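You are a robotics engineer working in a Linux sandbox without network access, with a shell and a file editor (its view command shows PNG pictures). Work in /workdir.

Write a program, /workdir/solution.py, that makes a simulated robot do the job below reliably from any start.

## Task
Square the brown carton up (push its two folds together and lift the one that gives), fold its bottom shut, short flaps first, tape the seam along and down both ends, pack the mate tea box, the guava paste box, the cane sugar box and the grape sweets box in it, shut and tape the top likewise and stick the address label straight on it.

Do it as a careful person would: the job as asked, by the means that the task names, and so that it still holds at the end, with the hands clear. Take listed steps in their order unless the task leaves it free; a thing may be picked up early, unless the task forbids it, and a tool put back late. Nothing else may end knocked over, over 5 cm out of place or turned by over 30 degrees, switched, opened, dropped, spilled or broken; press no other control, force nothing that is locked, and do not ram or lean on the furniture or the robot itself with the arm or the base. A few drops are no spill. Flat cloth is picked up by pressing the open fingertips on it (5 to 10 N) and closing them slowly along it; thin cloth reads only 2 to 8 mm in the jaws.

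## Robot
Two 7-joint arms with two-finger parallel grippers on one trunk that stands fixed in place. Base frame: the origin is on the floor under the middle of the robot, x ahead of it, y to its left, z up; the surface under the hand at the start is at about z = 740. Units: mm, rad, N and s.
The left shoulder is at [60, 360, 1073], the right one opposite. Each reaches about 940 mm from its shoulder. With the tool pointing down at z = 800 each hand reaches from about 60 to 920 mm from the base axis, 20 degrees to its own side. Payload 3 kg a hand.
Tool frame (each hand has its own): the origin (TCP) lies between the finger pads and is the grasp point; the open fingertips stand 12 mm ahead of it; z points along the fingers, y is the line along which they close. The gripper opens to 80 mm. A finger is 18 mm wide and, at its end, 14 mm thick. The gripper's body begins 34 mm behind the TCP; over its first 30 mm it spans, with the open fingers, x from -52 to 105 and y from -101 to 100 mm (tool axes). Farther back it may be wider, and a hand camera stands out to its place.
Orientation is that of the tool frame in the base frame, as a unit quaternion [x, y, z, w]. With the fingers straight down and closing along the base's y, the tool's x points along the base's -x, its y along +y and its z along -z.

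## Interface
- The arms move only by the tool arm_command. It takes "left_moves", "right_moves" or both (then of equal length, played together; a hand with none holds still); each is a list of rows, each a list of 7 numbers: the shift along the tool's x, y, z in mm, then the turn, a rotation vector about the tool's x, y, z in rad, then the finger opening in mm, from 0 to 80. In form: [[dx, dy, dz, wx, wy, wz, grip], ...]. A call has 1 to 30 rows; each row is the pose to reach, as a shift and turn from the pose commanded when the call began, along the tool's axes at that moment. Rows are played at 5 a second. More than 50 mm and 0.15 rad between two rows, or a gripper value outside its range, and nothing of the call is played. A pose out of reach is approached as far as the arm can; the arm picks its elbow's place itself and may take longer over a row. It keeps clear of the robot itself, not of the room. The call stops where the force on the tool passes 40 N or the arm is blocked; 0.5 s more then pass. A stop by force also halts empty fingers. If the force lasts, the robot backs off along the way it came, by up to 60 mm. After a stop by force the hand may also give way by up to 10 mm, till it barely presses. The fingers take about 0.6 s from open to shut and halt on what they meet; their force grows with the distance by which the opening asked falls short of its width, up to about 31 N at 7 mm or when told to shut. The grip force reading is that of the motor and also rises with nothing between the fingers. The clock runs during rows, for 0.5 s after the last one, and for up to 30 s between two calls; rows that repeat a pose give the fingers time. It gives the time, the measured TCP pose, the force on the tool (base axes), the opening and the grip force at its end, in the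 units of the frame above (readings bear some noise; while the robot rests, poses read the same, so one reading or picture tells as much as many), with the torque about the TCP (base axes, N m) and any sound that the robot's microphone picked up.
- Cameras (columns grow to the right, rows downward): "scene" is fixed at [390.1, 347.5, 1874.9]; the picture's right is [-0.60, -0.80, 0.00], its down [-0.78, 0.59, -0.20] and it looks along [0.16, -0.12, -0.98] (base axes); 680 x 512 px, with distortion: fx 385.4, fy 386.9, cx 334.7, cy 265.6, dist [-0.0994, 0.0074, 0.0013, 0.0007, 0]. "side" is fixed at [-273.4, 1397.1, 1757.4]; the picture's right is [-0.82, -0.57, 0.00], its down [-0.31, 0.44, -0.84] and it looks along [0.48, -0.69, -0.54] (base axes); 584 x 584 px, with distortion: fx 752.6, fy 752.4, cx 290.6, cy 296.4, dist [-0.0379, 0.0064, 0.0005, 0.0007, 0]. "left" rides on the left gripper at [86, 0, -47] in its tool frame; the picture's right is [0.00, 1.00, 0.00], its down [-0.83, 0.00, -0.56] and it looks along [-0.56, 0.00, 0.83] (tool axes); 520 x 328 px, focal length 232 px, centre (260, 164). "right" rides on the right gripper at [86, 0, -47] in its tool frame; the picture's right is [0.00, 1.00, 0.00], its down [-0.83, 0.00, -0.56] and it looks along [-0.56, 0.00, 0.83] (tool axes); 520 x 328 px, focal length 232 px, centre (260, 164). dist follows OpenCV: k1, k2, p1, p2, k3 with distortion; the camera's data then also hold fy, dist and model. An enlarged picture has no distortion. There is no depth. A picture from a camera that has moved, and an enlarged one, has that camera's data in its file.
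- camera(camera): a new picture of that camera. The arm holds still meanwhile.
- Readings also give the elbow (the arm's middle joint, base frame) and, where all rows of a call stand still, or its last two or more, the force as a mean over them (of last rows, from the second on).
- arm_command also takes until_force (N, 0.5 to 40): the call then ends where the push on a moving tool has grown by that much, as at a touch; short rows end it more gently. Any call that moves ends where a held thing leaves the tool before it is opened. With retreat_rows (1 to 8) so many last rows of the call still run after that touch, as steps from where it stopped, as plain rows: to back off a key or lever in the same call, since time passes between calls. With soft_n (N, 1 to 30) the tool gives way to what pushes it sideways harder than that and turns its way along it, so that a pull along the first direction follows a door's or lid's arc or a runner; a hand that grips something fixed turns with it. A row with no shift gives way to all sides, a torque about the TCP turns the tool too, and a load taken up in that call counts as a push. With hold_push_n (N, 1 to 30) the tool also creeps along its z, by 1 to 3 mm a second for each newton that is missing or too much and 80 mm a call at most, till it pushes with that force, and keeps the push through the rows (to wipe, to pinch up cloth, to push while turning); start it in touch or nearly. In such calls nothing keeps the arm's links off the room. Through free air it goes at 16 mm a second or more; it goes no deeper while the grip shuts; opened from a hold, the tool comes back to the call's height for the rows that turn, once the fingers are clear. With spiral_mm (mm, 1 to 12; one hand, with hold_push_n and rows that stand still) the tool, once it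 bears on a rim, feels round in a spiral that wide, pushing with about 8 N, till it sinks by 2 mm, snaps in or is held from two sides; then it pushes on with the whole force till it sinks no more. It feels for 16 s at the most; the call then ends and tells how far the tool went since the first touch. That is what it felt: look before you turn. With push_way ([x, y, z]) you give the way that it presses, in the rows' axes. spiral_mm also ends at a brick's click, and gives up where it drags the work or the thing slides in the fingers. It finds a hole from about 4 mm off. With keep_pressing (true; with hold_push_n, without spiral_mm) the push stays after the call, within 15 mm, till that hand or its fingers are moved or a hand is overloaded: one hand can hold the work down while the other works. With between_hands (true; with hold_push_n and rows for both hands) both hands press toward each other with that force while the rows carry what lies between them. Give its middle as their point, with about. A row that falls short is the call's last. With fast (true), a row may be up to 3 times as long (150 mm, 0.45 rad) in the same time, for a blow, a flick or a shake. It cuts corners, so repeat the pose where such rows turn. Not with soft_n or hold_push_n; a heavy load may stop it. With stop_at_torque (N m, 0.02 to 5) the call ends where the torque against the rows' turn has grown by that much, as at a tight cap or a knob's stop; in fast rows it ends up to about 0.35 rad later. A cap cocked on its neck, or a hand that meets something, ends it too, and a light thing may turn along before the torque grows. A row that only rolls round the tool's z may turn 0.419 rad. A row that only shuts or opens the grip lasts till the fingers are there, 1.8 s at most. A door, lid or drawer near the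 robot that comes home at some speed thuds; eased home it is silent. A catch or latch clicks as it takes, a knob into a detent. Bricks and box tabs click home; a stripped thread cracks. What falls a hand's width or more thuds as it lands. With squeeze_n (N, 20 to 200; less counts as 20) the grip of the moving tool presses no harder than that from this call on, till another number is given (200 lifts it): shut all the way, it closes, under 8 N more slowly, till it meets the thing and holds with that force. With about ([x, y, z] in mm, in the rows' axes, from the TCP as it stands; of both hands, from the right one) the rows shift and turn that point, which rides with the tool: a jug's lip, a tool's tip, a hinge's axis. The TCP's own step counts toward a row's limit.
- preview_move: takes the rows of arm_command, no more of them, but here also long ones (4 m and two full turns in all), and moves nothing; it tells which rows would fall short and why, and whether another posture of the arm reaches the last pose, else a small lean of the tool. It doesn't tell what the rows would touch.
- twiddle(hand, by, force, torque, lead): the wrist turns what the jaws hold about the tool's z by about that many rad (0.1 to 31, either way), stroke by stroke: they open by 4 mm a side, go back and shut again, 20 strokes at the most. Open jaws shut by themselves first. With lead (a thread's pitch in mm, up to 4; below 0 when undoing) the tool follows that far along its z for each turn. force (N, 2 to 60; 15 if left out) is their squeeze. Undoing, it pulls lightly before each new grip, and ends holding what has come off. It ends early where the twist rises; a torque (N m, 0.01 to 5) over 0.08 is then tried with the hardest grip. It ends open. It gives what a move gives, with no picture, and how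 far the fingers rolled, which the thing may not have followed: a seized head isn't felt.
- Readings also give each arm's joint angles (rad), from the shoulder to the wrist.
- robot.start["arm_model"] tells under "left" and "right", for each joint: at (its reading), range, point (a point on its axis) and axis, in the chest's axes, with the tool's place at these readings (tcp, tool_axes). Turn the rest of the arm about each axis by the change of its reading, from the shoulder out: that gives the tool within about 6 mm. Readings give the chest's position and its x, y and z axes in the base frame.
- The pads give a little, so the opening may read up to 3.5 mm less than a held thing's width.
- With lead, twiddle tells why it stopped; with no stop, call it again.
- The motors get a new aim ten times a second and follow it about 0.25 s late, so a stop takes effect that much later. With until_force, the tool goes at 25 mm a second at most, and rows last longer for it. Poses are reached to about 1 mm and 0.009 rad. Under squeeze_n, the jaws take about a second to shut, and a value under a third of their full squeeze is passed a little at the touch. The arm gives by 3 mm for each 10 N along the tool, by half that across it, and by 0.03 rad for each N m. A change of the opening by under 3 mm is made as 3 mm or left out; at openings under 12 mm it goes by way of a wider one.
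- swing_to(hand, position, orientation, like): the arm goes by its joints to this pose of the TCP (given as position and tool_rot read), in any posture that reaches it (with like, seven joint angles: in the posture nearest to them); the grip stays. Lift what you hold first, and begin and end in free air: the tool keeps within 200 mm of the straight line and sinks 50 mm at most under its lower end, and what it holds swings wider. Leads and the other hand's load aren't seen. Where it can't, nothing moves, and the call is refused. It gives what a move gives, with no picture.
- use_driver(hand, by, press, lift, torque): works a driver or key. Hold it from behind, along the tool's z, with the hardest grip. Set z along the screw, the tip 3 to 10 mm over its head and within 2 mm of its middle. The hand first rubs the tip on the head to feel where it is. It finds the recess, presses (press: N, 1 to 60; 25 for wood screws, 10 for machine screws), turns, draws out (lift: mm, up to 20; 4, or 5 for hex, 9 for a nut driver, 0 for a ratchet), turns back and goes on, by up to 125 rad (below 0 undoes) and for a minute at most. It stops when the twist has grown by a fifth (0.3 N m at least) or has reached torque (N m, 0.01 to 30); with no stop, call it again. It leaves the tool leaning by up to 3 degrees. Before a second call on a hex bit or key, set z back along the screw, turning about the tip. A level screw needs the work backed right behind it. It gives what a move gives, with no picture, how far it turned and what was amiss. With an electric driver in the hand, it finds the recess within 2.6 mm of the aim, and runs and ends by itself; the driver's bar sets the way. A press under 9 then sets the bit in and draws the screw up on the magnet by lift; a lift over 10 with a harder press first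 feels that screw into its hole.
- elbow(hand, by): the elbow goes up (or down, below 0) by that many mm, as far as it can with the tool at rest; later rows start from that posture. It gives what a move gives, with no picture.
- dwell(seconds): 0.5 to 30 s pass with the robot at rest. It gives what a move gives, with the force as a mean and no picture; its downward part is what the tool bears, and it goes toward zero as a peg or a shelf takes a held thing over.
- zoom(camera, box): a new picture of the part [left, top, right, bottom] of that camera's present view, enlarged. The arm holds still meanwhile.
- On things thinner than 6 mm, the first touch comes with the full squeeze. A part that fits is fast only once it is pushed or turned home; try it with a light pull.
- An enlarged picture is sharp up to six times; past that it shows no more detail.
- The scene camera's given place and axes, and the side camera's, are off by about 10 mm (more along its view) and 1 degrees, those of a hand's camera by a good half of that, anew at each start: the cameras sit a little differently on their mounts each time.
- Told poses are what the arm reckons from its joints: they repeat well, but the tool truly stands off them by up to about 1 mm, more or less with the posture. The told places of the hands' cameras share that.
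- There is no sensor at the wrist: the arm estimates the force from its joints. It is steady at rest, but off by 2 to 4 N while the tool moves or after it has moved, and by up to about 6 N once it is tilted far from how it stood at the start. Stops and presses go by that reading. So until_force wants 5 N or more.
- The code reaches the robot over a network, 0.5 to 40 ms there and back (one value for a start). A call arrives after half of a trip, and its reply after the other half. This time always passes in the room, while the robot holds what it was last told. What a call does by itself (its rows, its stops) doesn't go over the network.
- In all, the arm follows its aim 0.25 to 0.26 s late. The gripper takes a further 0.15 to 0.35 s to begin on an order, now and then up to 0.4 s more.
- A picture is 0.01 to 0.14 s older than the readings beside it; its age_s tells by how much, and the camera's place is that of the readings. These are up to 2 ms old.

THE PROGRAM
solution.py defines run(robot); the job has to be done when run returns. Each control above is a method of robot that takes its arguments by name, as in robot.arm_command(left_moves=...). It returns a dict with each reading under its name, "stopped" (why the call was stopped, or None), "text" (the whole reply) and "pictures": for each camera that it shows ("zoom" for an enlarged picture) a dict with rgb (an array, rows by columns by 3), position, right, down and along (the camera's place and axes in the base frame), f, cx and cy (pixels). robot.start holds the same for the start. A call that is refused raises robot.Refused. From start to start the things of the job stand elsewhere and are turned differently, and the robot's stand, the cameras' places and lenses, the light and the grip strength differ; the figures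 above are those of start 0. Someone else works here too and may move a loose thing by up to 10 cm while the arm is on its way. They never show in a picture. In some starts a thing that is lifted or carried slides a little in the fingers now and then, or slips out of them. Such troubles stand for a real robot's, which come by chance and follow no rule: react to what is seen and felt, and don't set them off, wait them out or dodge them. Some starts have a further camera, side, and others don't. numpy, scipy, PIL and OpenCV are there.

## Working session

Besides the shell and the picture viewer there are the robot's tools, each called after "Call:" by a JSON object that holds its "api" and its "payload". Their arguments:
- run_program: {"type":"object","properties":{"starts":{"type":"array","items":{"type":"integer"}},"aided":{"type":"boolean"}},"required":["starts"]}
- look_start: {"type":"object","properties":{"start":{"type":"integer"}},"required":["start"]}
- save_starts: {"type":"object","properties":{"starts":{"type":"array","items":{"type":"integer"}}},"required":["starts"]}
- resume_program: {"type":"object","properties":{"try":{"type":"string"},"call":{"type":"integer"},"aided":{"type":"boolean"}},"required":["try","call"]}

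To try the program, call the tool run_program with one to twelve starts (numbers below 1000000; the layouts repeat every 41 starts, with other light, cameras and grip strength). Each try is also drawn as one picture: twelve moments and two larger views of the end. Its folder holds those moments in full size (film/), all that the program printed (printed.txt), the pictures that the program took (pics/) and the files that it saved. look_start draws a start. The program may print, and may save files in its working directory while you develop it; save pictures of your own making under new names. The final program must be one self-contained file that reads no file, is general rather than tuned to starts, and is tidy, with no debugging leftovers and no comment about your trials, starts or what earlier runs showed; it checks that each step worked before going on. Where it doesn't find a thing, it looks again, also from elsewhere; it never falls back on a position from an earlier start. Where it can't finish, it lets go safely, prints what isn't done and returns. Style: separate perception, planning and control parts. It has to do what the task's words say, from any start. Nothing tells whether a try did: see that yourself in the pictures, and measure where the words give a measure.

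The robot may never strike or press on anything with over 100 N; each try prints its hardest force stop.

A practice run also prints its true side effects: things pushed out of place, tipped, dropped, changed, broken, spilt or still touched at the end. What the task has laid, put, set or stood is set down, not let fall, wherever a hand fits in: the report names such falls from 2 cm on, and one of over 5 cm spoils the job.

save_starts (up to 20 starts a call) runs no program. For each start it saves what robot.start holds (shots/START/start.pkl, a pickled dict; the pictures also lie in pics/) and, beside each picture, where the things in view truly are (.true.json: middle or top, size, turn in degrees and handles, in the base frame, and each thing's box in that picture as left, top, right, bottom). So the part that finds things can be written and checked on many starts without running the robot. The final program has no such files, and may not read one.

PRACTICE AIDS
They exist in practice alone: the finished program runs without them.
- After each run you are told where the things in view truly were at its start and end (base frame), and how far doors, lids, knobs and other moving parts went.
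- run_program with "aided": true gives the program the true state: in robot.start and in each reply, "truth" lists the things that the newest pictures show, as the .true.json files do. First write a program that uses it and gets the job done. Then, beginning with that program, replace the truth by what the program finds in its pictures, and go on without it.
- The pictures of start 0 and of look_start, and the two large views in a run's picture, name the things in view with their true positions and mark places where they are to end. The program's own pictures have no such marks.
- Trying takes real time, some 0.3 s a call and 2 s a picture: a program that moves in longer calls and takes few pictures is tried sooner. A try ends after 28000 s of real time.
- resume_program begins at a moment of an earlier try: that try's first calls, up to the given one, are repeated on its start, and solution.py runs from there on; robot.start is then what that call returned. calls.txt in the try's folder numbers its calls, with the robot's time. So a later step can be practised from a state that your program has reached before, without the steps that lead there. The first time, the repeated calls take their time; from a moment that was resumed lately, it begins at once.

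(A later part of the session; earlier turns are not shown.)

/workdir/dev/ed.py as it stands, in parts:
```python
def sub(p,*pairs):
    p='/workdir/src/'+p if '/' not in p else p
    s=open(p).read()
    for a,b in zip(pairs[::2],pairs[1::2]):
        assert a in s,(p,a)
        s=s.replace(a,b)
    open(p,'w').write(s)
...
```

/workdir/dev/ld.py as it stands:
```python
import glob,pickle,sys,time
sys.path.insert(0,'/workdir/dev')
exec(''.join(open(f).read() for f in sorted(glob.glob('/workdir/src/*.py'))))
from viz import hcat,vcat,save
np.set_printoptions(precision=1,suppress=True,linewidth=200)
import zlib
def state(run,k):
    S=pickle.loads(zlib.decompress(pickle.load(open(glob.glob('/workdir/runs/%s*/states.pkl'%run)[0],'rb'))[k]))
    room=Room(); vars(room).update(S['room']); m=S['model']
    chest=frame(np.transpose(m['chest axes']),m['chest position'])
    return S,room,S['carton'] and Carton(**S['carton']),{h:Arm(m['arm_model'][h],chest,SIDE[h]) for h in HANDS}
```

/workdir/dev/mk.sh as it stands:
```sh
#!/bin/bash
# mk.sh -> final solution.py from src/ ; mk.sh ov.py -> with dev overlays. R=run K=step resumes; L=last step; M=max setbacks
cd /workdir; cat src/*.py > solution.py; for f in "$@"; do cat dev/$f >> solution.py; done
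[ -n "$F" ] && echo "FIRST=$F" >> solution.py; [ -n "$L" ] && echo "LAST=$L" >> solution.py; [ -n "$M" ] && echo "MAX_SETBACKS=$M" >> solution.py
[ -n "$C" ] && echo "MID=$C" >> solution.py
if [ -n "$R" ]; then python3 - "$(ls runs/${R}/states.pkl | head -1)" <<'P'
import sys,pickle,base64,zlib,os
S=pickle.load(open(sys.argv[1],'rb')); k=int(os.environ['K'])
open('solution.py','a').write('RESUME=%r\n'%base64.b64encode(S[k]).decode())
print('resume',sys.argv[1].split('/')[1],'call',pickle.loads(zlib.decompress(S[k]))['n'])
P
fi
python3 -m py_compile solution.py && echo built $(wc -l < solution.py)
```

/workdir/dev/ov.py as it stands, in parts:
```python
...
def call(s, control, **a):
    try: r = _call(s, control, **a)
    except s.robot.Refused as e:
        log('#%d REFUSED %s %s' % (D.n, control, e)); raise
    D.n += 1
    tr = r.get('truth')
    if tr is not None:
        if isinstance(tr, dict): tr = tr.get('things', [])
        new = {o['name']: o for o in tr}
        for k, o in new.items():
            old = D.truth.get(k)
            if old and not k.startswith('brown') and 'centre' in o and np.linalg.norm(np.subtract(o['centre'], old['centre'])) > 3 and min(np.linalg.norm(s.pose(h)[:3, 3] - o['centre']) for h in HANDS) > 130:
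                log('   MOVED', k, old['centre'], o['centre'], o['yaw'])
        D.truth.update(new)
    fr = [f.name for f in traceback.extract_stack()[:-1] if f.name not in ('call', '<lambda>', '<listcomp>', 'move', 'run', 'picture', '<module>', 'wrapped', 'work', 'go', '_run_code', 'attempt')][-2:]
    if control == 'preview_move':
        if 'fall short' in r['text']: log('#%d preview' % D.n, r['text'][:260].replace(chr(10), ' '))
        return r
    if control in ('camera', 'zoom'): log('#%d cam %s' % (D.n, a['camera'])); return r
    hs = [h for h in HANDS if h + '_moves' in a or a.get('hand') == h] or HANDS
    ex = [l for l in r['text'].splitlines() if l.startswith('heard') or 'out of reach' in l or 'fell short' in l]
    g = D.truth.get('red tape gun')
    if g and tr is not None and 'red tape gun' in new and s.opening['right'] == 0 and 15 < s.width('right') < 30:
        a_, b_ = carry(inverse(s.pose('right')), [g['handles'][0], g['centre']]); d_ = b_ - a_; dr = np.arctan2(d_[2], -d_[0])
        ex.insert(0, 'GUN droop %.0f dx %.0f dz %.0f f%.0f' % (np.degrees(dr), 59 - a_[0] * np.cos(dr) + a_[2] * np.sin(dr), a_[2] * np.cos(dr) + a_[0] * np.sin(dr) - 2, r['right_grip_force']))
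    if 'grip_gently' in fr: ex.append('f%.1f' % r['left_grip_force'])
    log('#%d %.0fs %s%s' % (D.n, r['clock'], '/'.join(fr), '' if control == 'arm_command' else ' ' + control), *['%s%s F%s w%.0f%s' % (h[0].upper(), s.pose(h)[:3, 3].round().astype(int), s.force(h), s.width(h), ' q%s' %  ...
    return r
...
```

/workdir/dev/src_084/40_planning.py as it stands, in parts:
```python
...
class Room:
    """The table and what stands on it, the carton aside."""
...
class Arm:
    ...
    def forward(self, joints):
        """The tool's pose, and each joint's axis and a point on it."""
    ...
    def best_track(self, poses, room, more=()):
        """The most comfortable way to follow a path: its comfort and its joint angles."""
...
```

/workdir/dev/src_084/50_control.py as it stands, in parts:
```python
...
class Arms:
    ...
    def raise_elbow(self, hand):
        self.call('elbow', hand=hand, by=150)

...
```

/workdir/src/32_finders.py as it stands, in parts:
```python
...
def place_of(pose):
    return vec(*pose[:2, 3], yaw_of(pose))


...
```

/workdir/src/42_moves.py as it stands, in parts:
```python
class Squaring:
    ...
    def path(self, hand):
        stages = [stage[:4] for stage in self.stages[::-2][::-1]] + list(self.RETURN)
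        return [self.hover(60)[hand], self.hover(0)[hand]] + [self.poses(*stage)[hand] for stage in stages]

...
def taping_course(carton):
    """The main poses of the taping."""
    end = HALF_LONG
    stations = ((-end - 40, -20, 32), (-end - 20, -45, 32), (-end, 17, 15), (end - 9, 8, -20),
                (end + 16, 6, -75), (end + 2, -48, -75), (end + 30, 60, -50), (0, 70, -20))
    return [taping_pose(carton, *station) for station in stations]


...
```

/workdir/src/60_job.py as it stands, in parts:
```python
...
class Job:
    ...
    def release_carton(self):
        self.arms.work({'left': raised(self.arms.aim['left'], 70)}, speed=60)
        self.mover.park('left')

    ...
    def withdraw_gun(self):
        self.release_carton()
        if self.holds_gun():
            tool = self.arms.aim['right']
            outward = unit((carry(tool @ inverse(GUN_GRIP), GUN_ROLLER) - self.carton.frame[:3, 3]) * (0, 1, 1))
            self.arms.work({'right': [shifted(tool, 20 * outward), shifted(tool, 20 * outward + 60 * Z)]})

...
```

```bash
cd /workdir; awk '/== 14/{f=1} /== 15/{f=0} f' runs/092_start1015/log.txt | sed -E 's/\| C\[([^]]*)\] (y[-0-9]+) .*rt=[0-9]+/| C[\1] \2/' | cut -c1-330 | head -120
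```

```text
== 14 taping the top (after call 412)
   is_taped -> False
#414 656s hold_carton/travel L[ 632   90 1130] F[ 0.6  0.6 -0.9] w71 q[-0.3  0.2  0.7  1.8  0.3  1.1 -1.3] | C[711  27 802] y-90 
#415 658s hold_carton/travel L[633  90 936] F[ 0.3 -2.2 -1.1] w71 q[-0.2  0.4  0.7  2.   0.2  0.6 -1.4] | C[711  27 802] y-90 
#416 660s tape/hold_carton L[634  90 883] F[ 0.  -1.9  8.7] w72 | C[711  27 802] y-90 
#417 662s tape/hold_carton L[634  90 879] F[-1.4 -1.9 15. ] w72 | C[711  27 802] y-90 
#419 663s look_from/travel R[ 613 -163 1130] F[-1.6 -2.3 -0.3] w80 q[ 0.6  0.1 -0.3  1.8 -0.   1.3 -1.2] | C[711  27 802] y-90 
#420 cam right
   carton [633.6  25.6   0.7] skew -0.0 [89.8 90.6 89.5 90. ] sup 0.86 moved [ 0.1 -0.5  0.1] err[-0.6 -0.5  0.3] 0.7 | C[711  27 802] y-90
#422 665s look_from/travel R[ 701 -336 1130] F[-1.2 -3.  -0.4] w80 q[ 0.4  0.3 -0.4  1.6  0.1  1.3 -1.6] | C[711  27 802] y-90 
#423 cam right
   locate red [ 732.8 -261.8    6.3] score 0.86 sup 0.99 red tape gun err[-0.2 -0.8] 0.3
#425 668s take_gun/travel R[ 790 -254 1129] F[ 0.8 -2.2 -0.5] w50 q[ 0.4  0.7 -0.5  0.9  0.3  1.6 -0.1] | C[711  27 802] y-90 
#426 670s take_gun/travel R[ 790 -255  815] F[-1.4 -1.9 -0.3] w50 q[ 0.5  1.  -0.4  1.3  0.5  0.9 -0.2] | C[711  27 802] y-90 
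#427 cam right
   locate red [ 733.9 -261.9    6.1] score 0.00 sup 0.91 red tape gun err[ 0.9 -0.9] 0.1
#428 673s tape/take_gun R[ 790 -255  770] F[-0.6 -4.3  1.8] w50 | C[711  27 802] y-90 
#429 675s take_gun/grip R[ 790 -254  771] F[-2.6 -3.5  6.1] w22 | C[711  27 802] y-90  GUN droop -0 dx 2 dz 0 f32
   angle pitch 30 of [30.]
#430 678s tape/take_gun R[ 718 -263  861] F[-0.1 -2.4 -4.5] w22 | C[711  27 802] y-90  GUN droop -2 dx 3 dz -0 f32
#431 preview right hand would fall short: row 15, 16, 17, 18, 19 (row 15: the arm would meet the other arm; short by 190.0 mm and 0.489 rad; no clear posture reaches the last pose from here)
#432 684s lay_tape/bring R[ 719 -423 1052] F[ 0.8  0.3 -5.1] w22 q[ 1.1  0.9 -1.1  1.8 -1.   1.1  0.1] | C[711  27 802] y-90  GUN droop -2 dx 2 dz -1 f32
#433 689s lay_tape/bring R[ 634 -249  976] F[ 3.  -0.7 -2.1] w22 q[ 1.7  0.9 -1.3  2.4 -2.7  0.8  1.2] | C[711  27 802] y-90  GUN droop -1 dx 1 dz 0 f32
#434 cam right
   seat [0. 0. 0.] 1.5
   angle right end 32 of [32.]
#435 690s catches/roll R[ 634 -229  951] F[ 1.2 -1.8 -0.8] w22 | C[711  27 802] y-90  GUN droop -1 dx 2 dz -1 f32
#436 cam right
   seat [0. 0. 0.] 1.1
#437 692s catches/roll R[ 634 -214  952] F[ 1.9 -8.5 -1. ] w22 | C[711  27 802] y-90  GUN droop -2 dx 3 dz -0 f32 heard: rip
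#438 694s catches/roll R[ 633 -211  988] F[ 1.1 -7.  -3.4] w23 | C[711  27 802] y-90  GUN droop -1 dx 2 dz -0 f32 heard: rip
#439 696s catches/roll R[ 634 -221  990] F[ 0.3  0.  -2.6] w22 | C[711  27 802] y-90  GUN droop -1 dx 3 dz 0 f32
#440 701s lay_tape/roll R[ 632 -128 1054] F[-0.7 -0.5 -3.4] w22 | C[711  27 802] y-90  GUN droop -1 dx 4 dz -1 f32
#441 703s lay_tape/roll R[ 633 -113 1055] F[-0.1 -3.5 16.5] w22 | C[711  27 802] y-90  GUN droop -1 dx 3 dz -1 f32 heard: rip
#442 705s lay_tape/roll R[ 632  -66 1051] F[-0.6 -5.1 13. ] w22 | C[711  27 802] y-90  GUN droop -1 dx 4 dz -0 f32 heard: rip
#443 707s lay_tape/release_carton L[633  90 941] F[ 0.  -0.2 -0.5] w73 | C[711  27 802] y-90  GUN droop -2 dx 4 dz -0 f32
#444 709s travel/rise L[ 632   90 1138] F[-0.3 -0.4 -0.9] w73 | C[711  27 802] y-90  GUN droop -2 dx 4 dz -0 f32
#446 712s park/travel L[ 440  570 1138] F[ 1.8 -0.7 -0.2] w73 q[-0.7 -0.4  0.2  2.3  0.1  1.2 -2.1] | C[711  27 802] y-90  GUN droop -2 dx 3 dz -0 f32
#447 715s lay_tape/roll R[ 630   14 1058] F[ 0.  -1.3  9.9] w22 | C[711  27 802] y-90  GUN droop -2 dx 4 dz -0 f32 heard: rip, rip
#448 718s lay_tape/roll R[ 629   80 1059] F[-1.2 -2.6 12.6] w22 | C[711  27 802] y-90  GUN droop -1 dx 4 dz -0 f32 heard: rip
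#449 720s lay_tape/roll R[ 627  154 1056] F[ 0.8 -2.5 10.7] w22 | C[711  27 802] y-90  GUN droop -2 dx 3 dz -0 f32 right hand out of reach, approached as far as the arm can: row 12 (row 12: joint 2, 5, 6 at its end (1 is at the shoulder); short by 5.0 mm and 0.017 rad) heard: rip, rip
#450 722s withdraw_gun/release_carton L[ 440  569 1208] F[ 1.7  0.4 -2.3] w73 | C[711  27 802] y-90  GUN droop -2 dx 3 dz -0 f32
#452 723s park/travel L[ 440  570 1138] F[ 0.4 -0.5  0.1] w73 q[-0.7 -0.4  0.2  2.3  0.1  1.2 -2.1] | C[711  27 802] y-90  GUN droop -2 dx 4 dz -0 f32
#453 724s on_setback/withdraw_gun R[ 628  155 1056] F[-0.1 -1.9  9.5] w22 | C[711  27 802] y-90  GUN droop -2 dx 4 dz -1 f32 right hand out of reach, approached as far as the arm can: row 1 (row 1: joint 2, 5, 6 at its end (1 is at the shoulder); short by 5.0 mm and 0.0 rad)
   SETBACK the right hand fell short of its aim
#454 726s _run_module_as_main/stand_back L[ 439  570 1178] F[ 0.9 -0.7 -2.6] w73 | C[711  27 802] y-90  GUN droop -2 dx 4 dz -1 f32
#455 cam right
   seat [0. 0. 0.] 2.2
#456 728s travel/rise R[ 627  154 1144] F[ 0.7 -0.5 -3. ] w22 | C[711  27 802] y-90  GUN droop -2 dx 4 dz -0 f32 right hand out of reach, approached as far as the arm can: row 6 (row 6: joint 5, 6 at its end (1 is at the shoulder); short by 7.0 mm and 0.0 rad) heard: snap
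#456 REFUSED swing_to it found no way there; nothing moved
#456 REFUSED swing_to it found no way there; nothing moved
#456 REFUSED swing_to it found no way there; nothing moved
#456 REFUSED swing_to it found no way there; nothing moved
#457 730s <genexpr>/swing swing_to R[ 715  164 1137] F[-1.7 -1.  -2.6] w22 q[ 1.4  1.4 -1.7  0.9 -2.2 -0.3  0.6] | C[711  27 802] y-90  GUN droop -2 dx 4 dz -1 f32
#457 REFUSED swing_to it found no way there; nothing moved
#458 733s <genexpr>/swing swing_to R[ 888 -164 1261] F[ 1.1  2.1 -3.8] w22 q[ 0.9  1.  -1.   0.9 -1.   0.9  0.3] | C[711  27 802] y-90  GUN droop -2 dx 3 dz -1 f32
#458 REFUSED swing_to it found no way there; nothing moved
#459 735s <genexpr>/swing swing_to R[ 803 -334 1156] F[ 1.1  0.2 -3.1] w22 q[ 0.6  0.9 -0.7  0.9 -0.4  1.5  0.1] | C[711  27 802] y-90  GUN droop -2 dx 4 dz 0 f32
#460 737s swing/swing swing_to R[ 660 -273 1138] F[-0.9 -2.9 -4.4] w22 q[ 0.4  0.7 -0.4  0.9  0.2  2.2 -0.1] | C[711  27 802] y-90  GUN droop -2 dx 3 dz -0 f32
#461 738s bring/travel R[ 660 -272 1137] F[-0.8 -3.  -4.4] w22 q[ 0.4  0.7 -0.4  0.9  0.2  2.2 -0.1] | C[711  27 802] y-90  GUN droop -1 dx 3 dz 0 f32
#462 741s bring/travel R[ 718 -263  906] F[-2.5 -1.2 -2.8] w22 q[ 0.3  1.  -0.3  0.9  0.3  1.8 -0.1] | C[711  27 802] y-90  GUN droop -2 dx 4 dz -0 f32
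#463 744s empty_hands/put_gun_back R[ 769 -257  808] F[-2.2 -2.2 -3.6] w22 | C[711  27 802] y-90  GUN droop -1 dx 3 dz -0 f32
#464 747s empty_hands/put_gun_back R[ 792 -256  771] F[-0.8 -1.4 -2.2] w22 | C[711  27 802] y-90 stopped in row 12 (right hand): the force on the tool changed by as much as was asked; the commanded pose now lies on the row's line, as far along as the tool got GUN droop -2 dx 3 dz 0 f32
#465 749s put_gun_back/grip R[ 791 -255  771] F[-0.3 -1.8 -0.2] w50 | C[711  27 802] y-90 
#466 750s empty_hands/put_gun_back R[ 793 -255  821] F[-0.2 -3.  -0.5] w50 | C[711  27 802] y-90 
#467 753s travel/rise L[ 440  570 1178] F[-0.5  0.6 -0.8] w73 R[ 765 -259 1130] F[-0.8 -2.2  0.3] w50 | C[711  27 802] y-90 
#470 756s look_from/travel L[ 613  215 1130] F[-0.5  0.1  1.4] w80 q[-0.4  0.1  0.7  1.9 -0.1  1.3 -1.2] R[ 615 -163 1130] F[-0.9 -2.8  1.3] w80 q[ 0.6  0.1 -0.2  1.8 -0.   1.3 -1.2] | C[711  27 802] y-90 
#471 cam left
#472 cam right
   carton [633.3  26.    0.6] skew -0.0 [88.4 91.1 89.8 90.2] sup 0.87 moved [-0.3  0.4 -0.2] err[-0.9 -0.3  0.3] 0.6 | C[711  27 802] y-90
== 14 taping the top (after call 472)
   is_taped -> False
#474 758s hold_carton/travel L[ 632   90 1130] F[-0.4 -0.7 -0.5] w71 q[-0.5  0.2  0.9  1.8  0.3  1.  -1.3] | C[711  27 802] y-90 
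#475 760s hold_carton/travel L[632  90 936] F[-1.1 -0.9  0.5] w71 q[-0.3  0.5  0.8  2.   0.1  0.6 -1.3] | C[711  27 802] y-90 
#476 762s tape/hold_carton L[633  91 879] F[-2.9 -2.   2.1] w71 | C[711  27 802] y-90 
#477 763s tape/hold_carton L[633  91 879] F[-7.  -0.4 15.8] w71 | C[711  27 802] y-90 
#479 764s look_from/travel R[ 614 -163 1131] F[-0.8 -2.8  1.7] w80 q[ 0.6  0.1 -0.2  1.8 -0.   1.3 -1.2] | C[711  27 802] y-90 
#480 cam right
   carton [633.8  25.6   0.5] skew 0.0 [87.7 88.8 90.  90. ] sup 0.83 moved [ 0.6 -0.4 -0. ] err[-0.4 -0.7  0.3] 0.5 | C[711  27 802] y-90
#482 766s look_from/travel R[ 701 -335 1130] F[-0.7 -1.9  1.2] w80 q[ 0.3  0.3 -0.3  1.6  0.   1.3 -1.5] | C[711  27 802] y-90 
#483 cam right
   locate red [ 735.2 -262.3    6.5] score 0.85 sup 0.96 red tape gun err[-0.8 -0.3] 0.5
#485 770s take_gun/travel R[ 794 -254 1130] F[ 0.6 -3.2 -0.3] w50 q[ 0.4  0.8 -0.5  0.8  0.3  1.6 -0.1] | C[711  27 802] y-90 
#486 772s take_gun/travel R[ 793 -255  815] F[ 0.  -2.4  0.2] w50 q[ 0.4  1.  -0.4  1.3  0.4  0.9 -0.2] | C[711  27 802] y-90 
#487 cam right
   locate red [ 735.5 -262.1    6.3] score 0.00 sup 0.89 red tape gun err[-0.5 -0.1] 0.3
#488 774s tape/take_gun R[ 793 -255  770] F[ 0.4 -2.4  1.6] w50 | C[711  27 802] y-90 
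#489 776s take_gun/grip R[ 792 -256  771] F[-1.4 -1.3  4.1] w22 | C[711  27 802] y-90  GUN droop -0 dx 1 dz -0 f32
   angle pitch 30 of [30.]
#490 781s tape/take_gun R[ 722 -263  861] F[-1.4 -1.2 -2.9] w22 | C[711  27 802] y-90  GUN droop -1 dx 2 dz -0 f32
#491 preview right hand would fall short: row 15, 16, 17, 18, 19 (row 15: the arm would meet the other arm; short by 184.0 mm and 0.454 rad; no clear posture reaches the last pose from here)
#492 786s lay_tape/bring R[ 723 -424 1046] F[ 0.5  0.6 -5.3] w22 q[ 1.   0.8 -1.   1.8 -1.   1.1  0.1] | C[711  27 802] y-90  GUN droop -2 dx 2 dz -0 f32
#493 791s lay_tape/bring R[ 635 -249  977] F[ 0.2 -1.8 -2. ] w22 q[ 1.6  0.8 -1.3  2.4 -2.7  0.9  1.1] | C[711  27 802] y-90  GUN droop -1 dx 2 dz -0 f32
#494 cam right
   seat [0. 0. 0.] 1.4
   angle right end 32 of [32.]
#495 793s catches/roll R[ 635 -229  952] F[ 0.6 -0.6 -2. ] w22 | C[711  27 802] y-90  GUN droop -1 dx 2 dz -0 f32
#496 cam right
   seat [0. 0. 0.] 0.8
#497 795s catches/roll R[ 635 -214  951] F[ 0.1 -7.9 -0.3] w22 | C[711  27 802] y-90  GUN droop -1 dx 2 dz -0 f32 heard: rip
#498 797s catches/roll R[ 635 -210  987] F[-0.5 -6.2 -4.3] w23 | C[711  27 802] y-90  GUN droop -1 dx 2 dz -0 f32 heard: rip
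#499 798s catches/roll R[ 635 -221  989] F[ 1.   1.5 -2.6] w22 | C[711  27 802] y-90  GUN droop -1 dx 3 dz -0 f32 heard: rip
#500 803s lay_tape/roll R[ 634 -127 1054] F[ 0.2 -2.  -3.2] w22 | C[711  27 802] y-90  GUN droop -1 dx 2 dz -1 f31
#501 805s lay_tape/roll R[ 635 -112 1054] F[-0.9 -3.  14. ] w22 | C[711  27 802] y-90  GUN droop -1 dx 2 dz -0 f32 heard: rip
#502 808s lay_tape/roll R[ 635  -65 1050] F[ 0.8 -3.1 11.6] w22 | C[711  27 802] y-90  GUN droop -1 dx 3 dz -0 f32 heard: rip
#503 810s lay_tape/release_carton L[633  91 941] F[ 0.4 -0.5 -1. ] w71 | C[711  27 802] y-90  GUN droop -1 dx 3 dz -0 f32
#504 811s travel/rise L[ 632   90 1138] F[-0.9 -0.4 -1.2] w71 | C[711  27 802] y-90  GUN droop -1 dx 3 dz -0 f32
#506 815s park/travel L[ 440  569 1137] F[-0.1 -0.2 -1.1] w71 q[-0.9 -0.4  0.3  2.3  0.1  1.2 -2.2] | C[711  27 802] y-90  GUN droop -1 dx 3 dz -1 f32
#507 818s lay_tape/roll R[ 634   14 1057] F[ 1.3 -3.6 14.9] w22 | C[711  27 802] y-90  GUN droop -1 dx 3 dz -1 f32 heard: rip, rip
#508 821s lay_tape/roll R[ 634   79 1058] F[ 1.9 -4.3 13.7] w22 | C[711  27 802] y-90  GUN droop -1 dx 3 dz -0 f32 heard: rip
#509 824s lay_tape/roll R[ 633  159 1055] F[-0.1 -3.6 12.4] w22 | C[711  27 802] y-90  GUN droop -1 dx 3 dz -1 f33 heard: rip, rip
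#510 828s lay_tape/roll R[ 631  254 1009] F[-0.6 -1.2  2.7] w22 | C[711  27 802] y-90  GUN droop -1 dx 3 dz -1 f32
#511 833s lay_tape/roll R[630 318 948] F[ 1.6 -2.1 -1.9] w22 | C[711  27 802] y-90  GUN droop -1 dx 3 dz -1 f32
   angle left end -75 of [-75.]
#512 834s lay_tape/roll R[630 318 927] F[ 1.1 -0.2 -0.7] w22 | C[711  27 802] y-90  GUN droop -1 dx 3 dz -0 f32
#514 839s hold_carton/travel L[ 633   25 1137] F[1.5 0.5 0.7] w71 q[-0.2  0.5  1.   1.4 -0.4  1.4 -0.8] | C[711  27 802] y-90  GUN droop -1 dx 3 dz -0 f32
#515 841s hold_carton/travel L[634  26 936] F[ 0.7 -1.1  0.7] w71 q[-0.2  0.7  0.9  1.7 -0.6  1.  -0.7] | C[711  27 802] y-90  GUN droop -1 dx 3 dz -0 f32
#516 843s lay_tape/hold_carton L[634  26 878] F[ 1.2 -0.6 -1.3] w71 | C[711  27 802] y-90  GUN droop -0 dx 3 dz -0 f32
#517 844s lay_tape/hold_carton L[634  26 876] F[-3.4  2.  10.1] w71 | C[711  27 802] y-90  GUN droop -1 dx 3 dz -1 f32
#518 cam right
```

```bash
cd /workdir; sed -i "s/if fr\[-1\] in ('travel', 'swing', 'bring', 'raise_elbow')/if fr[-1] in ('travel', 'swing', 'bring', 'raise_elbow', 'roll')/" dev/ov.py; cat > dev/t41.py <<'E'
exec(open('/workdir/dev/ld.py').read())
import os
for d in sorted(glob.glob('/workdir/runs/092_start*')):
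    r=os.path.basename(d)
    S,room,carton,arms=state(r,14)
    arm=arms['right']
    c,t=arm.best_track(taping_course(carton),Room())
    print(r,place_of(carton.ground),S['own']['spot'],'%.2f'%c, None if t is None else 'spare %s'%np.minimum(t-arm.limits[:,0],arm.limits[:,1]-t).min(0))
    if r.endswith('1015'): print(t)
E
python3 dev/t41.py; R=092_start1015 K=14 L=14 dev/mk.sh ov.py
```

```text
092_start1004 [575.3  12.2  -2.1] [575.   15.   -1.1] 0.03 spare [2.  0.6 2.3 0.3 0.1 1.6 1.4]
092_start1006 [577.  -29.8  -5.4] [575.  -30.   -6.1] 0.05 spare [2.1 0.6 2.3 0.2 0.1 1.6 1.4]
092_start1009 [570.1   4.    0.2] [575.   15.   -1.1] -0.14 spare [1.4 0.6 2.1 0.3 0.  1.5 1.5]
092_start1010 [633.9  42.9   2.7] [635.   45.    2.2] -0.16 spare [1.4 0.4 2.  0.6 0.  1.3 1.3]
092_start1013 [575.2   5.   -0.4] [575.   15.   -1.1] -0.04 spare [1.8 0.7 2.7 0.3 0.  1.6 1.5]
092_start1014 [576.5  24.8   0.6] [575.   30.    0.6] -0.04 spare [1.8 0.6 2.7 0.4 0.  1.6 1.4]
092_start1015 [633.4  26.1   0.7] [635.   30.    0.6] -0.09 spare [1.6 0.4 2.3 0.5 0.  1.4 1.4]
[[ 0.8  0.2 -0.5  2.5 -2.8  1.1  0.5]
 [ 0.9  0.3 -0.5  2.5 -2.8  1.1  0.6]
 [ 0.9  0.2 -0.6  2.5 -2.7  1.   0.3]
 [ 1.   0.1 -0.6  2.4 -2.6  1.  -0. ]
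 [ 1.1  0.2 -0.5  2.3 -2.5  1.  -0.2]
 [ 1.1  0.3 -0.5  2.2 -2.3  1.  -0.4]
 [ 1.2  0.4 -0.4  2.1 -2.2  0.9 -0.6]
 [ 1.2  0.5 -0.4  1.9 -2.1  0.9 -0.8]
 [ 1.2  0.6 -0.4  1.7 -1.9  0.9 -1. ]
 [ 1.2  0.8 -0.4  1.5 -1.8  0.9 -1.4]
 [ 1.2  1.  -0.3  1.2 -1.7  1.  -1.8]
 [ 1.2  1.2 -0.3  0.9 -1.6  1.  -2.3]
 [ 1.2  1.3 -0.3  0.9 -1.6  1.  -2.2]
 [ 1.2  1.1 -0.3  1.  -1.7  1.  -2.1]
 [ 1.2  1.  -0.3  1.1 -1.7  1.  -2. ]
 [ 1.2  0.9 -0.3  1.2 -1.7  0.9 -1.9]
 [ 1.2  0.7 -0.4  1.5 -1.8  0.9 -1.6]
 [ 1.3  0.6 -0.4  1.7 -1.9  0.9 -1.4]
 [ 1.3  0.4 -0.5  1.8 -2.   0.9 -1.2]
 [ 1.3  0.3 -0.5  2.  -2.1  0.9 -1. ]]
092_start1016 [589.8  35.2   2.7] [590.   45.    2.2] -0.09 spare [1.6 0.6 2.4 0.4 0.  1.5 1.4]
092_start1017 [574.1  21.3   2.3] [575.   30.    0.6] -0.29 spare [0.7 0.5 1.2 0.4 0.1 1.2 1.2]
092_start1018 [588.4  -1.4  -2.9] [590.    0.   -2.8] 0.01 spare [2.  0.6 2.3 0.3 0.1 1.6 1.4]
092_start1019 [576.4  -6.8  -3. ] [575.    0.   -2.8] 0.02 spare [2.  0.6 2.2 0.3 0.1 1.6 1.4]
092_start1020 [576.7  55.2   2.4] [575.   60.    3.9] -0.04 spare [1.8 0.5 2.7 0.4 0.1 1.6 1.4]
resume 092_start1015 call 412
built 2573
```

Call:
{"api": "resume_program", "payload": {"try": "092_start1015", "call": 412, "aided": true}}

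```text
start 1015: the program ran to its end; ended at 890 s after 138 calls; force stops 0; side effects: none; picture: runs/093_start1015/film.png
truly, at the start (base frame, mm): mate tea box middle [605.0, 299.0, 759.0], turned 127.0 degrees; brown carton inside top [628.0, 112.0, 818.0], turned -93.0 degrees; guava paste box middle [648.0, 408.0, 757.0], turned 10.0 degrees; cane sugar box middle [795.0, 307.0, 755.0], turned -145.0 degrees; grape sweets box middle [877.0, 426.0, 756.0], turned -45.0 degrees; address label middle [685.0, -472.0, 815.0], turned -78.0 degrees; brown carton right bottom flap middle [579.0, -70.0, 744.0], turned to -0.0 degrees (shut 90.0, open 0.0); brown carton back bottom flap middle [577.0, -35.0, 751.0], turned to 0.0 degrees (shut 90.0, open 0.0); brown carton left bottom flap middle [590.0, 149.0, 748.0], turned to 0.0 degrees (shut 90.0, open 0.0); brown carton right wall middle [674.0, -75.0, 744.0], turned to 2.0 degrees (shut 90.0, open 0.0); brown carton back wall middle [676.0, -40.0, 751.0], turned to 178.0 degrees (shut 90.0, open 0.0); brown carton front bottom flap middle [584.0, 115.0, 742.0], turned to 0.0 degrees (shut 90.0, open 0.0); brown carton left wall middle [685.0, 145.0, 748.0], turned to 2.0 degrees (shut 90.0, open 0.0); brown carton right top flap middle [769.0, -80.0, 744.0], turned to -0.0 degrees (shut 90.0, open 0.0); brown carton back top flap middle [774.0, -45.0, 751.0], turned to 0.0 degrees (shut 90.0, open 0.0)
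truly, at the end (base frame, mm): brown carton middle [711.0, 24.0, 802.0], turned -90.0 degrees; mate tea box middle [618.0, -53.0, 766.0], turned -4.0 degrees; brown carton inside top [634.0, 24.0, 748.0], turned -90.0 degrees; guava paste box middle [621.0, 31.0, 760.0], turned 180.0 degrees; cane sugar box middle [626.0, 23.0, 792.0], turned 1.0 degrees; grape sweets box middle [621.0, 23.0, 823.0], turned -179.0 degrees; address label middle [685.0, -472.0, 815.0], turned -78.0 degrees
truly, parts that move: brown carton right bottom flap turns from 90 (shut) to 0 (open) degrees: -0 at the start, -0 to 153.5 on the way, 89.7 at the end; brown carton back bottom flap turns from 90 (shut) to 0 (open) degrees: 0 at the start, -2.5 to 90.5 on the way, 90 at the end; brown carton left bottom flap turns from 90 (shut) to 0 (open) degrees: 0 at the start, 0 to 146.9 on the way, 89.7 at the end; brown carton right wall turns from 90 (shut) to 0 (open) degrees: 2 at the start, 2 to 135 on the way, 89.4 at the end; brown carton back wall turns from 90 (shut) to 0 (open) degrees: 178 at the start, 45 to 178 on the way, 90.6 at the end; brown carton front bottom flap turns from 90 (shut) to 0 (open) degrees: 0 at the start, 0 to 90.5 on the way, 90 at the end; brown carton left wall turns from 90 (shut) to 0 (open) degrees: 2 at the start, 2 to 135 on the way, 89.4 at the end; brown carton right top flap turns from 90 (shut) to 0 (open) degrees: -0 at the start, -0 to 153.6 on the way, 94.2 at the end
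taping the top: the right hand fell short of its aim
Done.
```

```bash
cd /workdir; grep -E "roll|bring|SETBACK" runs/093_start1015/log.txt | sed -E 's/\| C\[([^]]*)\] (y[-0-9]+) .*rt=[0-9]+/|/' | cut -c1-290
```

```text
#433 683s lay_tape/bring R[ 718 -426 1049] F[ 0.   0.1 -4.1] w22 q[ 1.1  0.9 -1.1  1.8 -1.   1.1  0.1] |  GUN droop -1 dx 2 dz -0 f32
#434 688s lay_tape/bring R[ 634 -249  977] F[ 2.1 -0.9 -1.9] w22 q[ 1.7  0.9 -1.3  2.4 -2.7  0.8  1.2] |  GUN droop -1 dx 2 dz -1 f32
#436 690s catches/roll R[ 634 -229  951] F[ 0.6 -0.7 -1.3] w22 q[ 1.7  0.9 -1.2  2.4 -2.6  0.8  1.1] |  GUN droop -1 dx 2 dz -0 f32
#438 692s catches/roll R[ 633 -214  951] F[ 1.7 -8.3 -0.6] w22 q[ 1.7  0.9 -1.2  2.4 -2.6  0.8  1.1] |  GUN droop -2 dx 2 dz -1 f32 heard: rip
#439 694s catches/roll R[ 634 -211  987] F[ 1.2 -8.3 -2.8] w23 q[ 1.7  0.9 -1.3  2.4 -2.6  0.8  1.1] |  GUN droop -1 dx 3 dz -0 f32 heard: rip
#440 695s catches/roll R[ 633 -222  989] F[ 0.5 -0.2 -2. ] w22 q[ 1.7  0.9 -1.4  2.4 -2.7  0.8  1.1] |  GUN droop -2 dx 3 dz -1 f32
#441 700s lay_tape/roll R[ 632 -128 1054] F[-0.5 -1.1 -3.2] w22 q[ 1.9  1.1 -1.5  2.2 -2.6  0.4  0.7] |  GUN droop -1 dx 3 dz -1 f32
#442 702s lay_tape/roll R[ 633 -113 1054] F[-1.3 -2.9 13.1] w22 q[ 1.9  1.1 -1.5  2.2 -2.6  0.4  0.7] |  GUN droop -1 dx 2 dz -1 f32 heard: rip
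#443 705s lay_tape/roll R[ 632  -66 1051] F[ 0.  -5.6 15.7] w22 q[ 1.9  1.2 -1.5  2.1 -2.4  0.3  0.6] |  GUN droop -2 dx 3 dz -0 f33 heard: rip
#448 714s lay_tape/roll R[ 630   14 1057] F[-1.7  0.3 15.3] w22 q[ 1.9  1.5 -1.6  1.9 -2.2 -0.   0.4] |  GUN droop -1 dx 3 dz -1 f32 heard: rip, rip
#449 718s lay_tape/roll R[ 629   81 1058] F[ 0.  -2.1 15.8] w22 q[ 1.8  1.7 -1.8  1.5 -2.5 -0.3  0.8] |  GUN droop -1 dx 3 dz -1 f33 heard: rip, rip
#450 720s lay_tape/roll R[ 628  152 1056] F[ 0.2 -2.1 13.8] w22 q[ 1.6  1.7 -1.8  1.  -2.7 -0.6  1. ] |  GUN droop -1 dx 3 dz -0 f32 right hand out of reach, approached as far as the arm can: row 12 (row 12: joint 2, 6 at its end (1 is at the shoulder); short by 7.0 mm and 0.017 rad) heard
   SETBACK the right hand fell short of its aim
#462 738s bring/travel R[ 660 -272 1138] F[-0.2 -1.6 -4.3] w22 q[ 0.4  0.7 -0.4  0.9  0.2  2.1 -0.1] |  GUN droop -1 dx 3 dz -0 f32
#463 742s bring/travel R[ 719 -263  906] F[-0.7 -1.6 -2.7] w22 q[ 0.3  1.  -0.3  0.9  0.3  1.8 -0.1] |  GUN droop -2 dx 3 dz -1 f33
#493 787s lay_tape/bring R[ 724 -426 1046] F[ 0.6  1.3 -3.7] w22 q[ 1.   0.9 -1.   1.8 -1.   1.1  0.1] |  GUN droop -1 dx 0 dz 1 f32
#494 792s lay_tape/bring R[ 634 -249  976] F[ 0.8  0.  -1.8] w22 q[ 1.7  0.8 -1.3  2.4 -2.7  0.9  1.1] |  GUN droop -1 dx -1 dz 1 f32
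#496 794s catches/roll R[ 634 -230  951] F[-1.  -2.3 -0.3] w22 q[ 1.6  0.8 -1.2  2.4 -2.6  0.9  1.1] |  GUN droop -1 dx -1 dz 1 f32
#498 796s catches/roll R[ 634 -215  951] F[-0.5 -8.1  0.3] w22 q[ 1.6  0.9 -1.2  2.4 -2.6  0.9  1. ] |  GUN droop -1 dx -1 dz 1 f32 heard: rip
#499 798s catches/roll R[ 634 -212  987] F[ 0.2 -6.5 -4.6] w22 q[ 1.7  0.8 -1.3  2.4 -2.6  0.8  1. ] |  GUN droop -1 dx -1 dz 1 f32 heard: rip
#500 799s catches/roll R[ 634 -222  989] F[ 0.4  0.1 -3.1] w22 q[ 1.7  0.8 -1.3  2.4 -2.6  0.8  1. ] |  GUN droop -1 dx 0 dz 0 f32
#501 804s lay_tape/roll R[ 633 -128 1054] F[-0.3 -1.9 -2.6] w22 q[ 1.9  1.  -1.5  2.2 -2.5  0.5  0.6] |  GUN droop -1 dx 0 dz 0 f32
#502 806s lay_tape/roll R[ 634 -113 1052] F[-1.6 -3.3  8.7] w22 q[ 1.9  1.  -1.5  2.2 -2.5  0.4  0.5] |  GUN droop -1 dx -0 dz 1 f32 heard: rip
#503 809s lay_tape/roll R[ 633  -66 1048] F[-0.5 -3.6 12. ] w22 q[ 1.9  1.1 -1.5  2.1 -2.3  0.4  0.5] |  GUN droop -1 dx -0 dz 0 f33 heard: rip
#508 818s lay_tape/roll R[ 633   14 1054] F[ 1.3 -3.4 13.7] w22 q[ 1.9  1.3 -1.6  1.9 -2.   0.1  0.1] |  GUN droop -1 dx 0 dz 1 f32 heard: rip, rip
#509 821s lay_tape/roll R[ 632   78 1055] F[ 2.3 -4.6 11.2] w22 q[ 1.9  1.3 -1.6  1.9 -1.6  0.1 -0.4] |  GUN droop -1 dx 0 dz 0 f32 heard: rip
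#510 824s lay_tape/roll R[ 632  158 1052] F[-0.6 -2.3 10.7] w22 q[ 1.8  1.2 -1.4  1.7 -1.3  0.3 -1. ] |  GUN droop -1 dx -0 dz 1 f32 heard: rip, rip
#511 828s lay_tape/roll R[ 630  253 1008] F[-0.5 -1.   2.8] w22 q[ 1.6  1.2 -1.1  1.3 -1.2  0.6 -1.8] |  GUN droop -1 dx 0 dz 0 f32
#512 833s lay_tape/roll R[629 317 947] F[ 1.3 -2.4 -2.5] w22 q[ 1.4  1.4 -0.9  0.9 -1.1  0.7 -2.3] |  GUN droop -1 dx 0 dz 0 f32
#513 835s lay_tape/roll R[629 318 928] F[ 0.7 -0.8 -1. ] w22 q[ 1.4  1.4 -0.9  0.9 -1.1  0.8 -2.3] |  GUN droop -1 dx -0 dz 0 f32
#520 845s lay_tape/roll R[627 307 930] F[-0.3  9.2 -0.6] w22 q[ 1.4  1.4 -0.9  1.  -1.1  0.7 -2.2] |  GUN droop -1 dx 1 dz 1 f32 heard: rip
#521 847s lay_tape/roll R[627 307 896] F[ 0.7  8.7 -0.3] w22 q[ 1.4  1.4 -0.9  0.9 -1.1  0.7 -2.2] |  GUN droop -2 dx 0 dz 1 f32 heard: rip
#522 849s lay_tape/roll R[629 314 903] F[ 0.5 -1.7 -2.7] w22 q[ 1.4  1.5 -0.9  0.8 -1.1  0.8 -2.2] |  GUN droop -1 dx 0 dz 1 f32
#527 862s lay_tape/roll R[ 632   55 1112] F[-0.5  0.  -2.8] w22 q[ 1.9  1.1 -1.6  1.9 -1.8  0.2 -0.6] |  GUN droop -1 dx -0 dz 1 f32 heard: snap
#530 867s put_gun_back/bring R[ 800 -181  984] F[ 1.1  0.9 -2.7] w22 q[ 1.1  1.2 -1.   1.3 -0.5  1.1 -0.4] |  GUN droop -2 dx -0 dz 1 f32
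#531 872s put_gun_back/bring R[ 719 -264  906] F[-1.5 -1.  -2.7] w22 q[ 0.4  1.1 -0.5  0.8  0.4  1.9 -0.1] |  GUN droop -1 dx 0 dz 1 f32
```

```bash
cd /workdir; cat > dev/t42.py <<'E'
exec(open('/workdir/dev/ld.py').read())
S,room,carton,arms=state('092_start1015',14)
arm=arms['right']
for q in ([1.7,0.9,-1.3,2.4,-2.7,0.8,1.2],[1.9,1.1,-1.5,2.2,-2.6,0.4,0.7],[1.9,1.2,-1.5,2.1,-2.4,0.3,0.6],[1.9,1.5,-1.6,1.9,-2.2,0,0.4],[1.9,1.3,-1.6,1.9,-1.6,0.1,-0.4],[1.4,1.4,-0.9,0.9,-1.1,0.7,-2.3],
          [0.8,0.2,-0.5,2.5,-2.8,1.1,0.5],[1.1,0.3,-0.5,2.2,-2.3,1.,-0.4],[1.2,0.6,-0.4,1.7,-1.9,0.9,-1.],[1.2,1.3,-0.3,0.9,-1.6,1.,-2.2]):
    t,a,p=arm.forward(np.array(q)); print(q,'tcp',t[:3,3].round(),'elbow',p[3].round(),'wrist',p[5].round())
E
python3 dev/t42.py; grep -n "raise_elbow" -r src; grep "raise_elbow" runs/092_start1015/log.txt | cut -c1-150
```

```text
[1.7, 0.9, -1.3, 2.4, -2.7, 0.8, 1.2] tcp [ 635. -216.  968.] elbow [ 105.  -91. 1252.] wrist [ 427. -175. 1044.]
[1.9, 1.1, -1.5, 2.2, -2.6, 0.4, 0.7] tcp [ 635. -120. 1044.] elbow [  46.  -64. 1211.] wrist [ 427.  -72. 1116.]
[1.9, 1.2, -1.5, 2.1, -2.4, 0.3, 0.6] tcp [ 636.  -75. 1040.] elbow [  42.  -53. 1182.] wrist [ 428.  -32. 1113.]
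[1.9, 1.5, -1.6, 1.9, -2.2, 0, 0.4] tcp [ 627.   -0. 1032.] elbow [  36.  -35. 1098.] wrist [ 420.   46. 1106.]
[1.9, 1.3, -1.6, 1.9, -1.6, 0.1, -0.4] tcp [ 634.   52. 1081.] elbow [  40.  -46. 1160.] wrist [ 424.   35. 1158.]
[1.4, 1.4, -0.9, 0.9, -1.1, 0.7, -2.3] tcp [627. 319. 924.] elbow [ 178.  -56. 1076.] wrist [426. 232. 975.]
[0.8, 0.2, -0.5, 2.5, -2.8, 1.1, 0.5] tcp [ 632. -239.  976.] elbow [ 181. -292. 1368.] wrist [ 425. -245. 1064.]
[1.1, 0.3, -0.5, 2.2, -2.3, 1.0, -0.4] tcp [ 648.  -66. 1030.] elbow [ 169. -233. 1353.] wrist [ 437.  -85. 1108.]
[1.2, 0.6, -0.4, 1.7, -1.9, 0.9, -1.0] tcp [ 639.  146. 1040.] elbow [ 177. -147. 1291.] wrist [ 434.   92. 1114.]
[1.2, 1.3, -0.3, 0.9, -1.6, 1.0, -2.2] tcp [602. 311. 869.] elbow [ 201.  -65. 1082.] wrist [398. 240. 933.]
src/60_job.py:599:        self.arms.raise_elbow('left')       # which keeps the wrist off the short flap
src/50_control.py:92:    def raise_elbow(self, hand):
#239 387s reach_down/raise_elbow elbow L[617  29 923] F[ 0.1 -0.6 -2.6] w55 q[0.3 0.7 0.3 1.4 0.  1.5 0.5] | C[713  31 802] y-90 t90 w89 bb=90 bt=-54 
#279 448s reach_down/raise_elbow elbow L[616  24 924] F[ 1.   1.8 -1.5] w53 q[0.5 0.7 0.  1.3 0.2 1.5 0.4] | C[710  27 802] y-90 t90 w89 bb=90 bt=-54 
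#310 494s reach_down/raise_elbow elbow L[616  25 922] F[ 2.6  0.4 -2. ] w51 q[ 0.5  0.7 -0.   1.3  0.2  1.5  0.4] | C[709  27 802] y-90 t90 w89 bb=90 
#365 578s reach_down/raise_elbow elbow L[614  26 923] F[ 2.1 -1.2 -2.3] w49 q[ 0.5  0.7 -0.   1.4  0.2  1.5  0.4] | C[709  27 802] y-90 t90 w89 bb=90 
```

```bash
cd /workdir; python3 - <<'E'
exec(open('dev/ed.py').read())
sub('60_job',"""        self.release_carton()
        for along, slant in ((5, -5)""","""        self.release_carton()
        arms.raise_elbow('right')           # a low elbow would run the wrist into its ends
        for along, slant in ((5, -5)""")
E
cat dev/ed.py; grep -n -B2 -A2 "raise_elbow('right')" src/60_job.py; R=092_start1015 K=14 L=14 dev/mk.sh ov.py
```

```text
def sub(p,*pairs):
    p='/workdir/src/'+p if '/' not in p else p
    s=open(p).read()
    for a,b in zip(pairs[::2],pairs[1::2]):
        assert a in s,(p,a)
        s=s.replace(a,b)
    open(p,'w').write(s)
def cut(p,a,b,new):
    p='/workdir/src/'+p if '/' not in p else p
    s=open(p).read(); i=s.index(a); j=s.index(b,i) if b else len(s)
    open(p,'w').write(s[:i]+new+s[j:])
resume 092_start1015 call 412
built 2573Traceback (most recent call last):
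  File "<stdin>", line 2, in <module>
  File "<string>", line 3, in sub
FileNotFoundError: [Errno 2] No such file or directory: '/workdir/src/60_job'
```

```bash
cd /workdir; python3 - <<'E'
exec(open('dev/ed.py').read())
sub('60_job.py',"""        self.release_carton()
        for along, slant in ((5, -5)""","""        self.release_carton()
        arms.raise_elbow('right')           # a low elbow would run the wrist into its ends
        for along, slant in ((5, -5)""")
E
grep -n -B2 -A2 "raise_elbow('right')" src/60_job.py; R=092_start1015 K=14 L=14 dev/mk.sh ov.py
```

```text
494-        roll((-end + 70, 8, 5))
495-        self.release_carton()
496:        arms.raise_elbow('right')           # a low elbow would run the wrist into its ends
497-        for along, slant in ((5, -5), (55, -10), (end - 9, -20)):
498-            roll((along, 8, slant), speed=35)
resume 092_start1015 call 412
built 2574
```

Call:
{"api": "resume_program", "payload": {"try": "092_start1015", "call": 412, "aided": true}}

```text
start 1015: the program ran to its end; ended at 787 s after 73 calls; force stops 0; side effects: none; picture: runs/094_start1015/film.png
truly, at the start (base frame, mm): mate tea box middle [605.0, 299.0, 759.0], turned 127.0 degrees; brown carton inside top [628.0, 112.0, 818.0], turned -93.0 degrees; guava paste box middle [648.0, 408.0, 757.0], turned 10.0 degrees; cane sugar box middle [795.0, 307.0, 755.0], turned -145.0 degrees; grape sweets box middle [877.0, 426.0, 756.0], turned -45.0 degrees; address label middle [685.0, -472.0, 815.0], turned -78.0 degrees; brown carton right bottom flap middle [579.0, -70.0, 744.0], turned to -0.0 degrees (shut 90.0, open 0.0); brown carton back bottom flap middle [577.0, -35.0, 751.0], turned to 0.0 degrees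 (shut 90.0, open 0.0); brown carton left bottom flap middle [590.0, 149.0, 748.0], turned to 0.0 degrees (shut 90.0, open 0.0); brown carton right wall middle [674.0, -75.0, 744.0], turned to 2.0 degrees (shut 90.0, open 0.0); brown carton back wall middle [676.0, -40.0, 751.0], turned to 178.0 degrees (shut 90.0, open 0.0); brown carton front bottom flap middle [584.0, 115.0, 742.0], turned to 0.0 degrees (shut 90.0, open 0.0); brown carton left wall middle [685.0, 145.0, 748.0], turned to 2.0 degrees (shut 90.0, open 0.0); brown carton right top flap middle [769.0, -80.0, 744.0], turned to -0.0 degrees (shut 90.0, open 0.0); brown carton back top flap middle [774.0, -45.0, 751.0], turned to 0.0 degrees (shut 90.0, open 0.0)
truly, at the end (base frame, mm): brown carton middle [711.0, 25.0, 802.0], turned -90.0 degrees; grape sweets box middle [620.0, 23.0, 823.0], turned -179.0 degrees; address label middle [685.0, -472.0, 815.0], turned -78.0 degrees
truly, parts that move: brown carton right bottom flap turns from 90 (shut) to 0 (open) degrees: -0 at the start, -0 to 89.8 on the way, 89.7 at the end; brown carton back bottom flap turns from 90 (shut) to 0 (open) degrees: 0 at the start, 0 to 0 on the way, 0 at the end; brown carton left bottom flap turns from 90 (shut) to 0 (open) degrees: 0 at the start, 0 to 89.8 on the way, 89.7 at the end; brown carton right wall turns from 90 (shut) to 0 (open) degrees: 2 at the start, 2 to 89.4 on the way, 89.4 at the end; brown carton back wall turns from 90 (shut) to 0 (open) degrees: 178 at the start, 90.6 to 178 on the way, 90.6 at the end; brown carton front bottom flap turns from 90 (shut) to 0 (open) degrees: 0 at the start, 0 to 90.1 on the way, 90 at the end; brown carton left wall turns from 90 (shut) to 0 (open)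 degrees: 2 at the start, 2 to 89.4 on the way, 89.4 at the end; brown carton right top flap turns from 90 (shut) to 0 (open) degrees: -0 at the start, -0 to 95.6 on the way, 95.5 at the end
Done.
```

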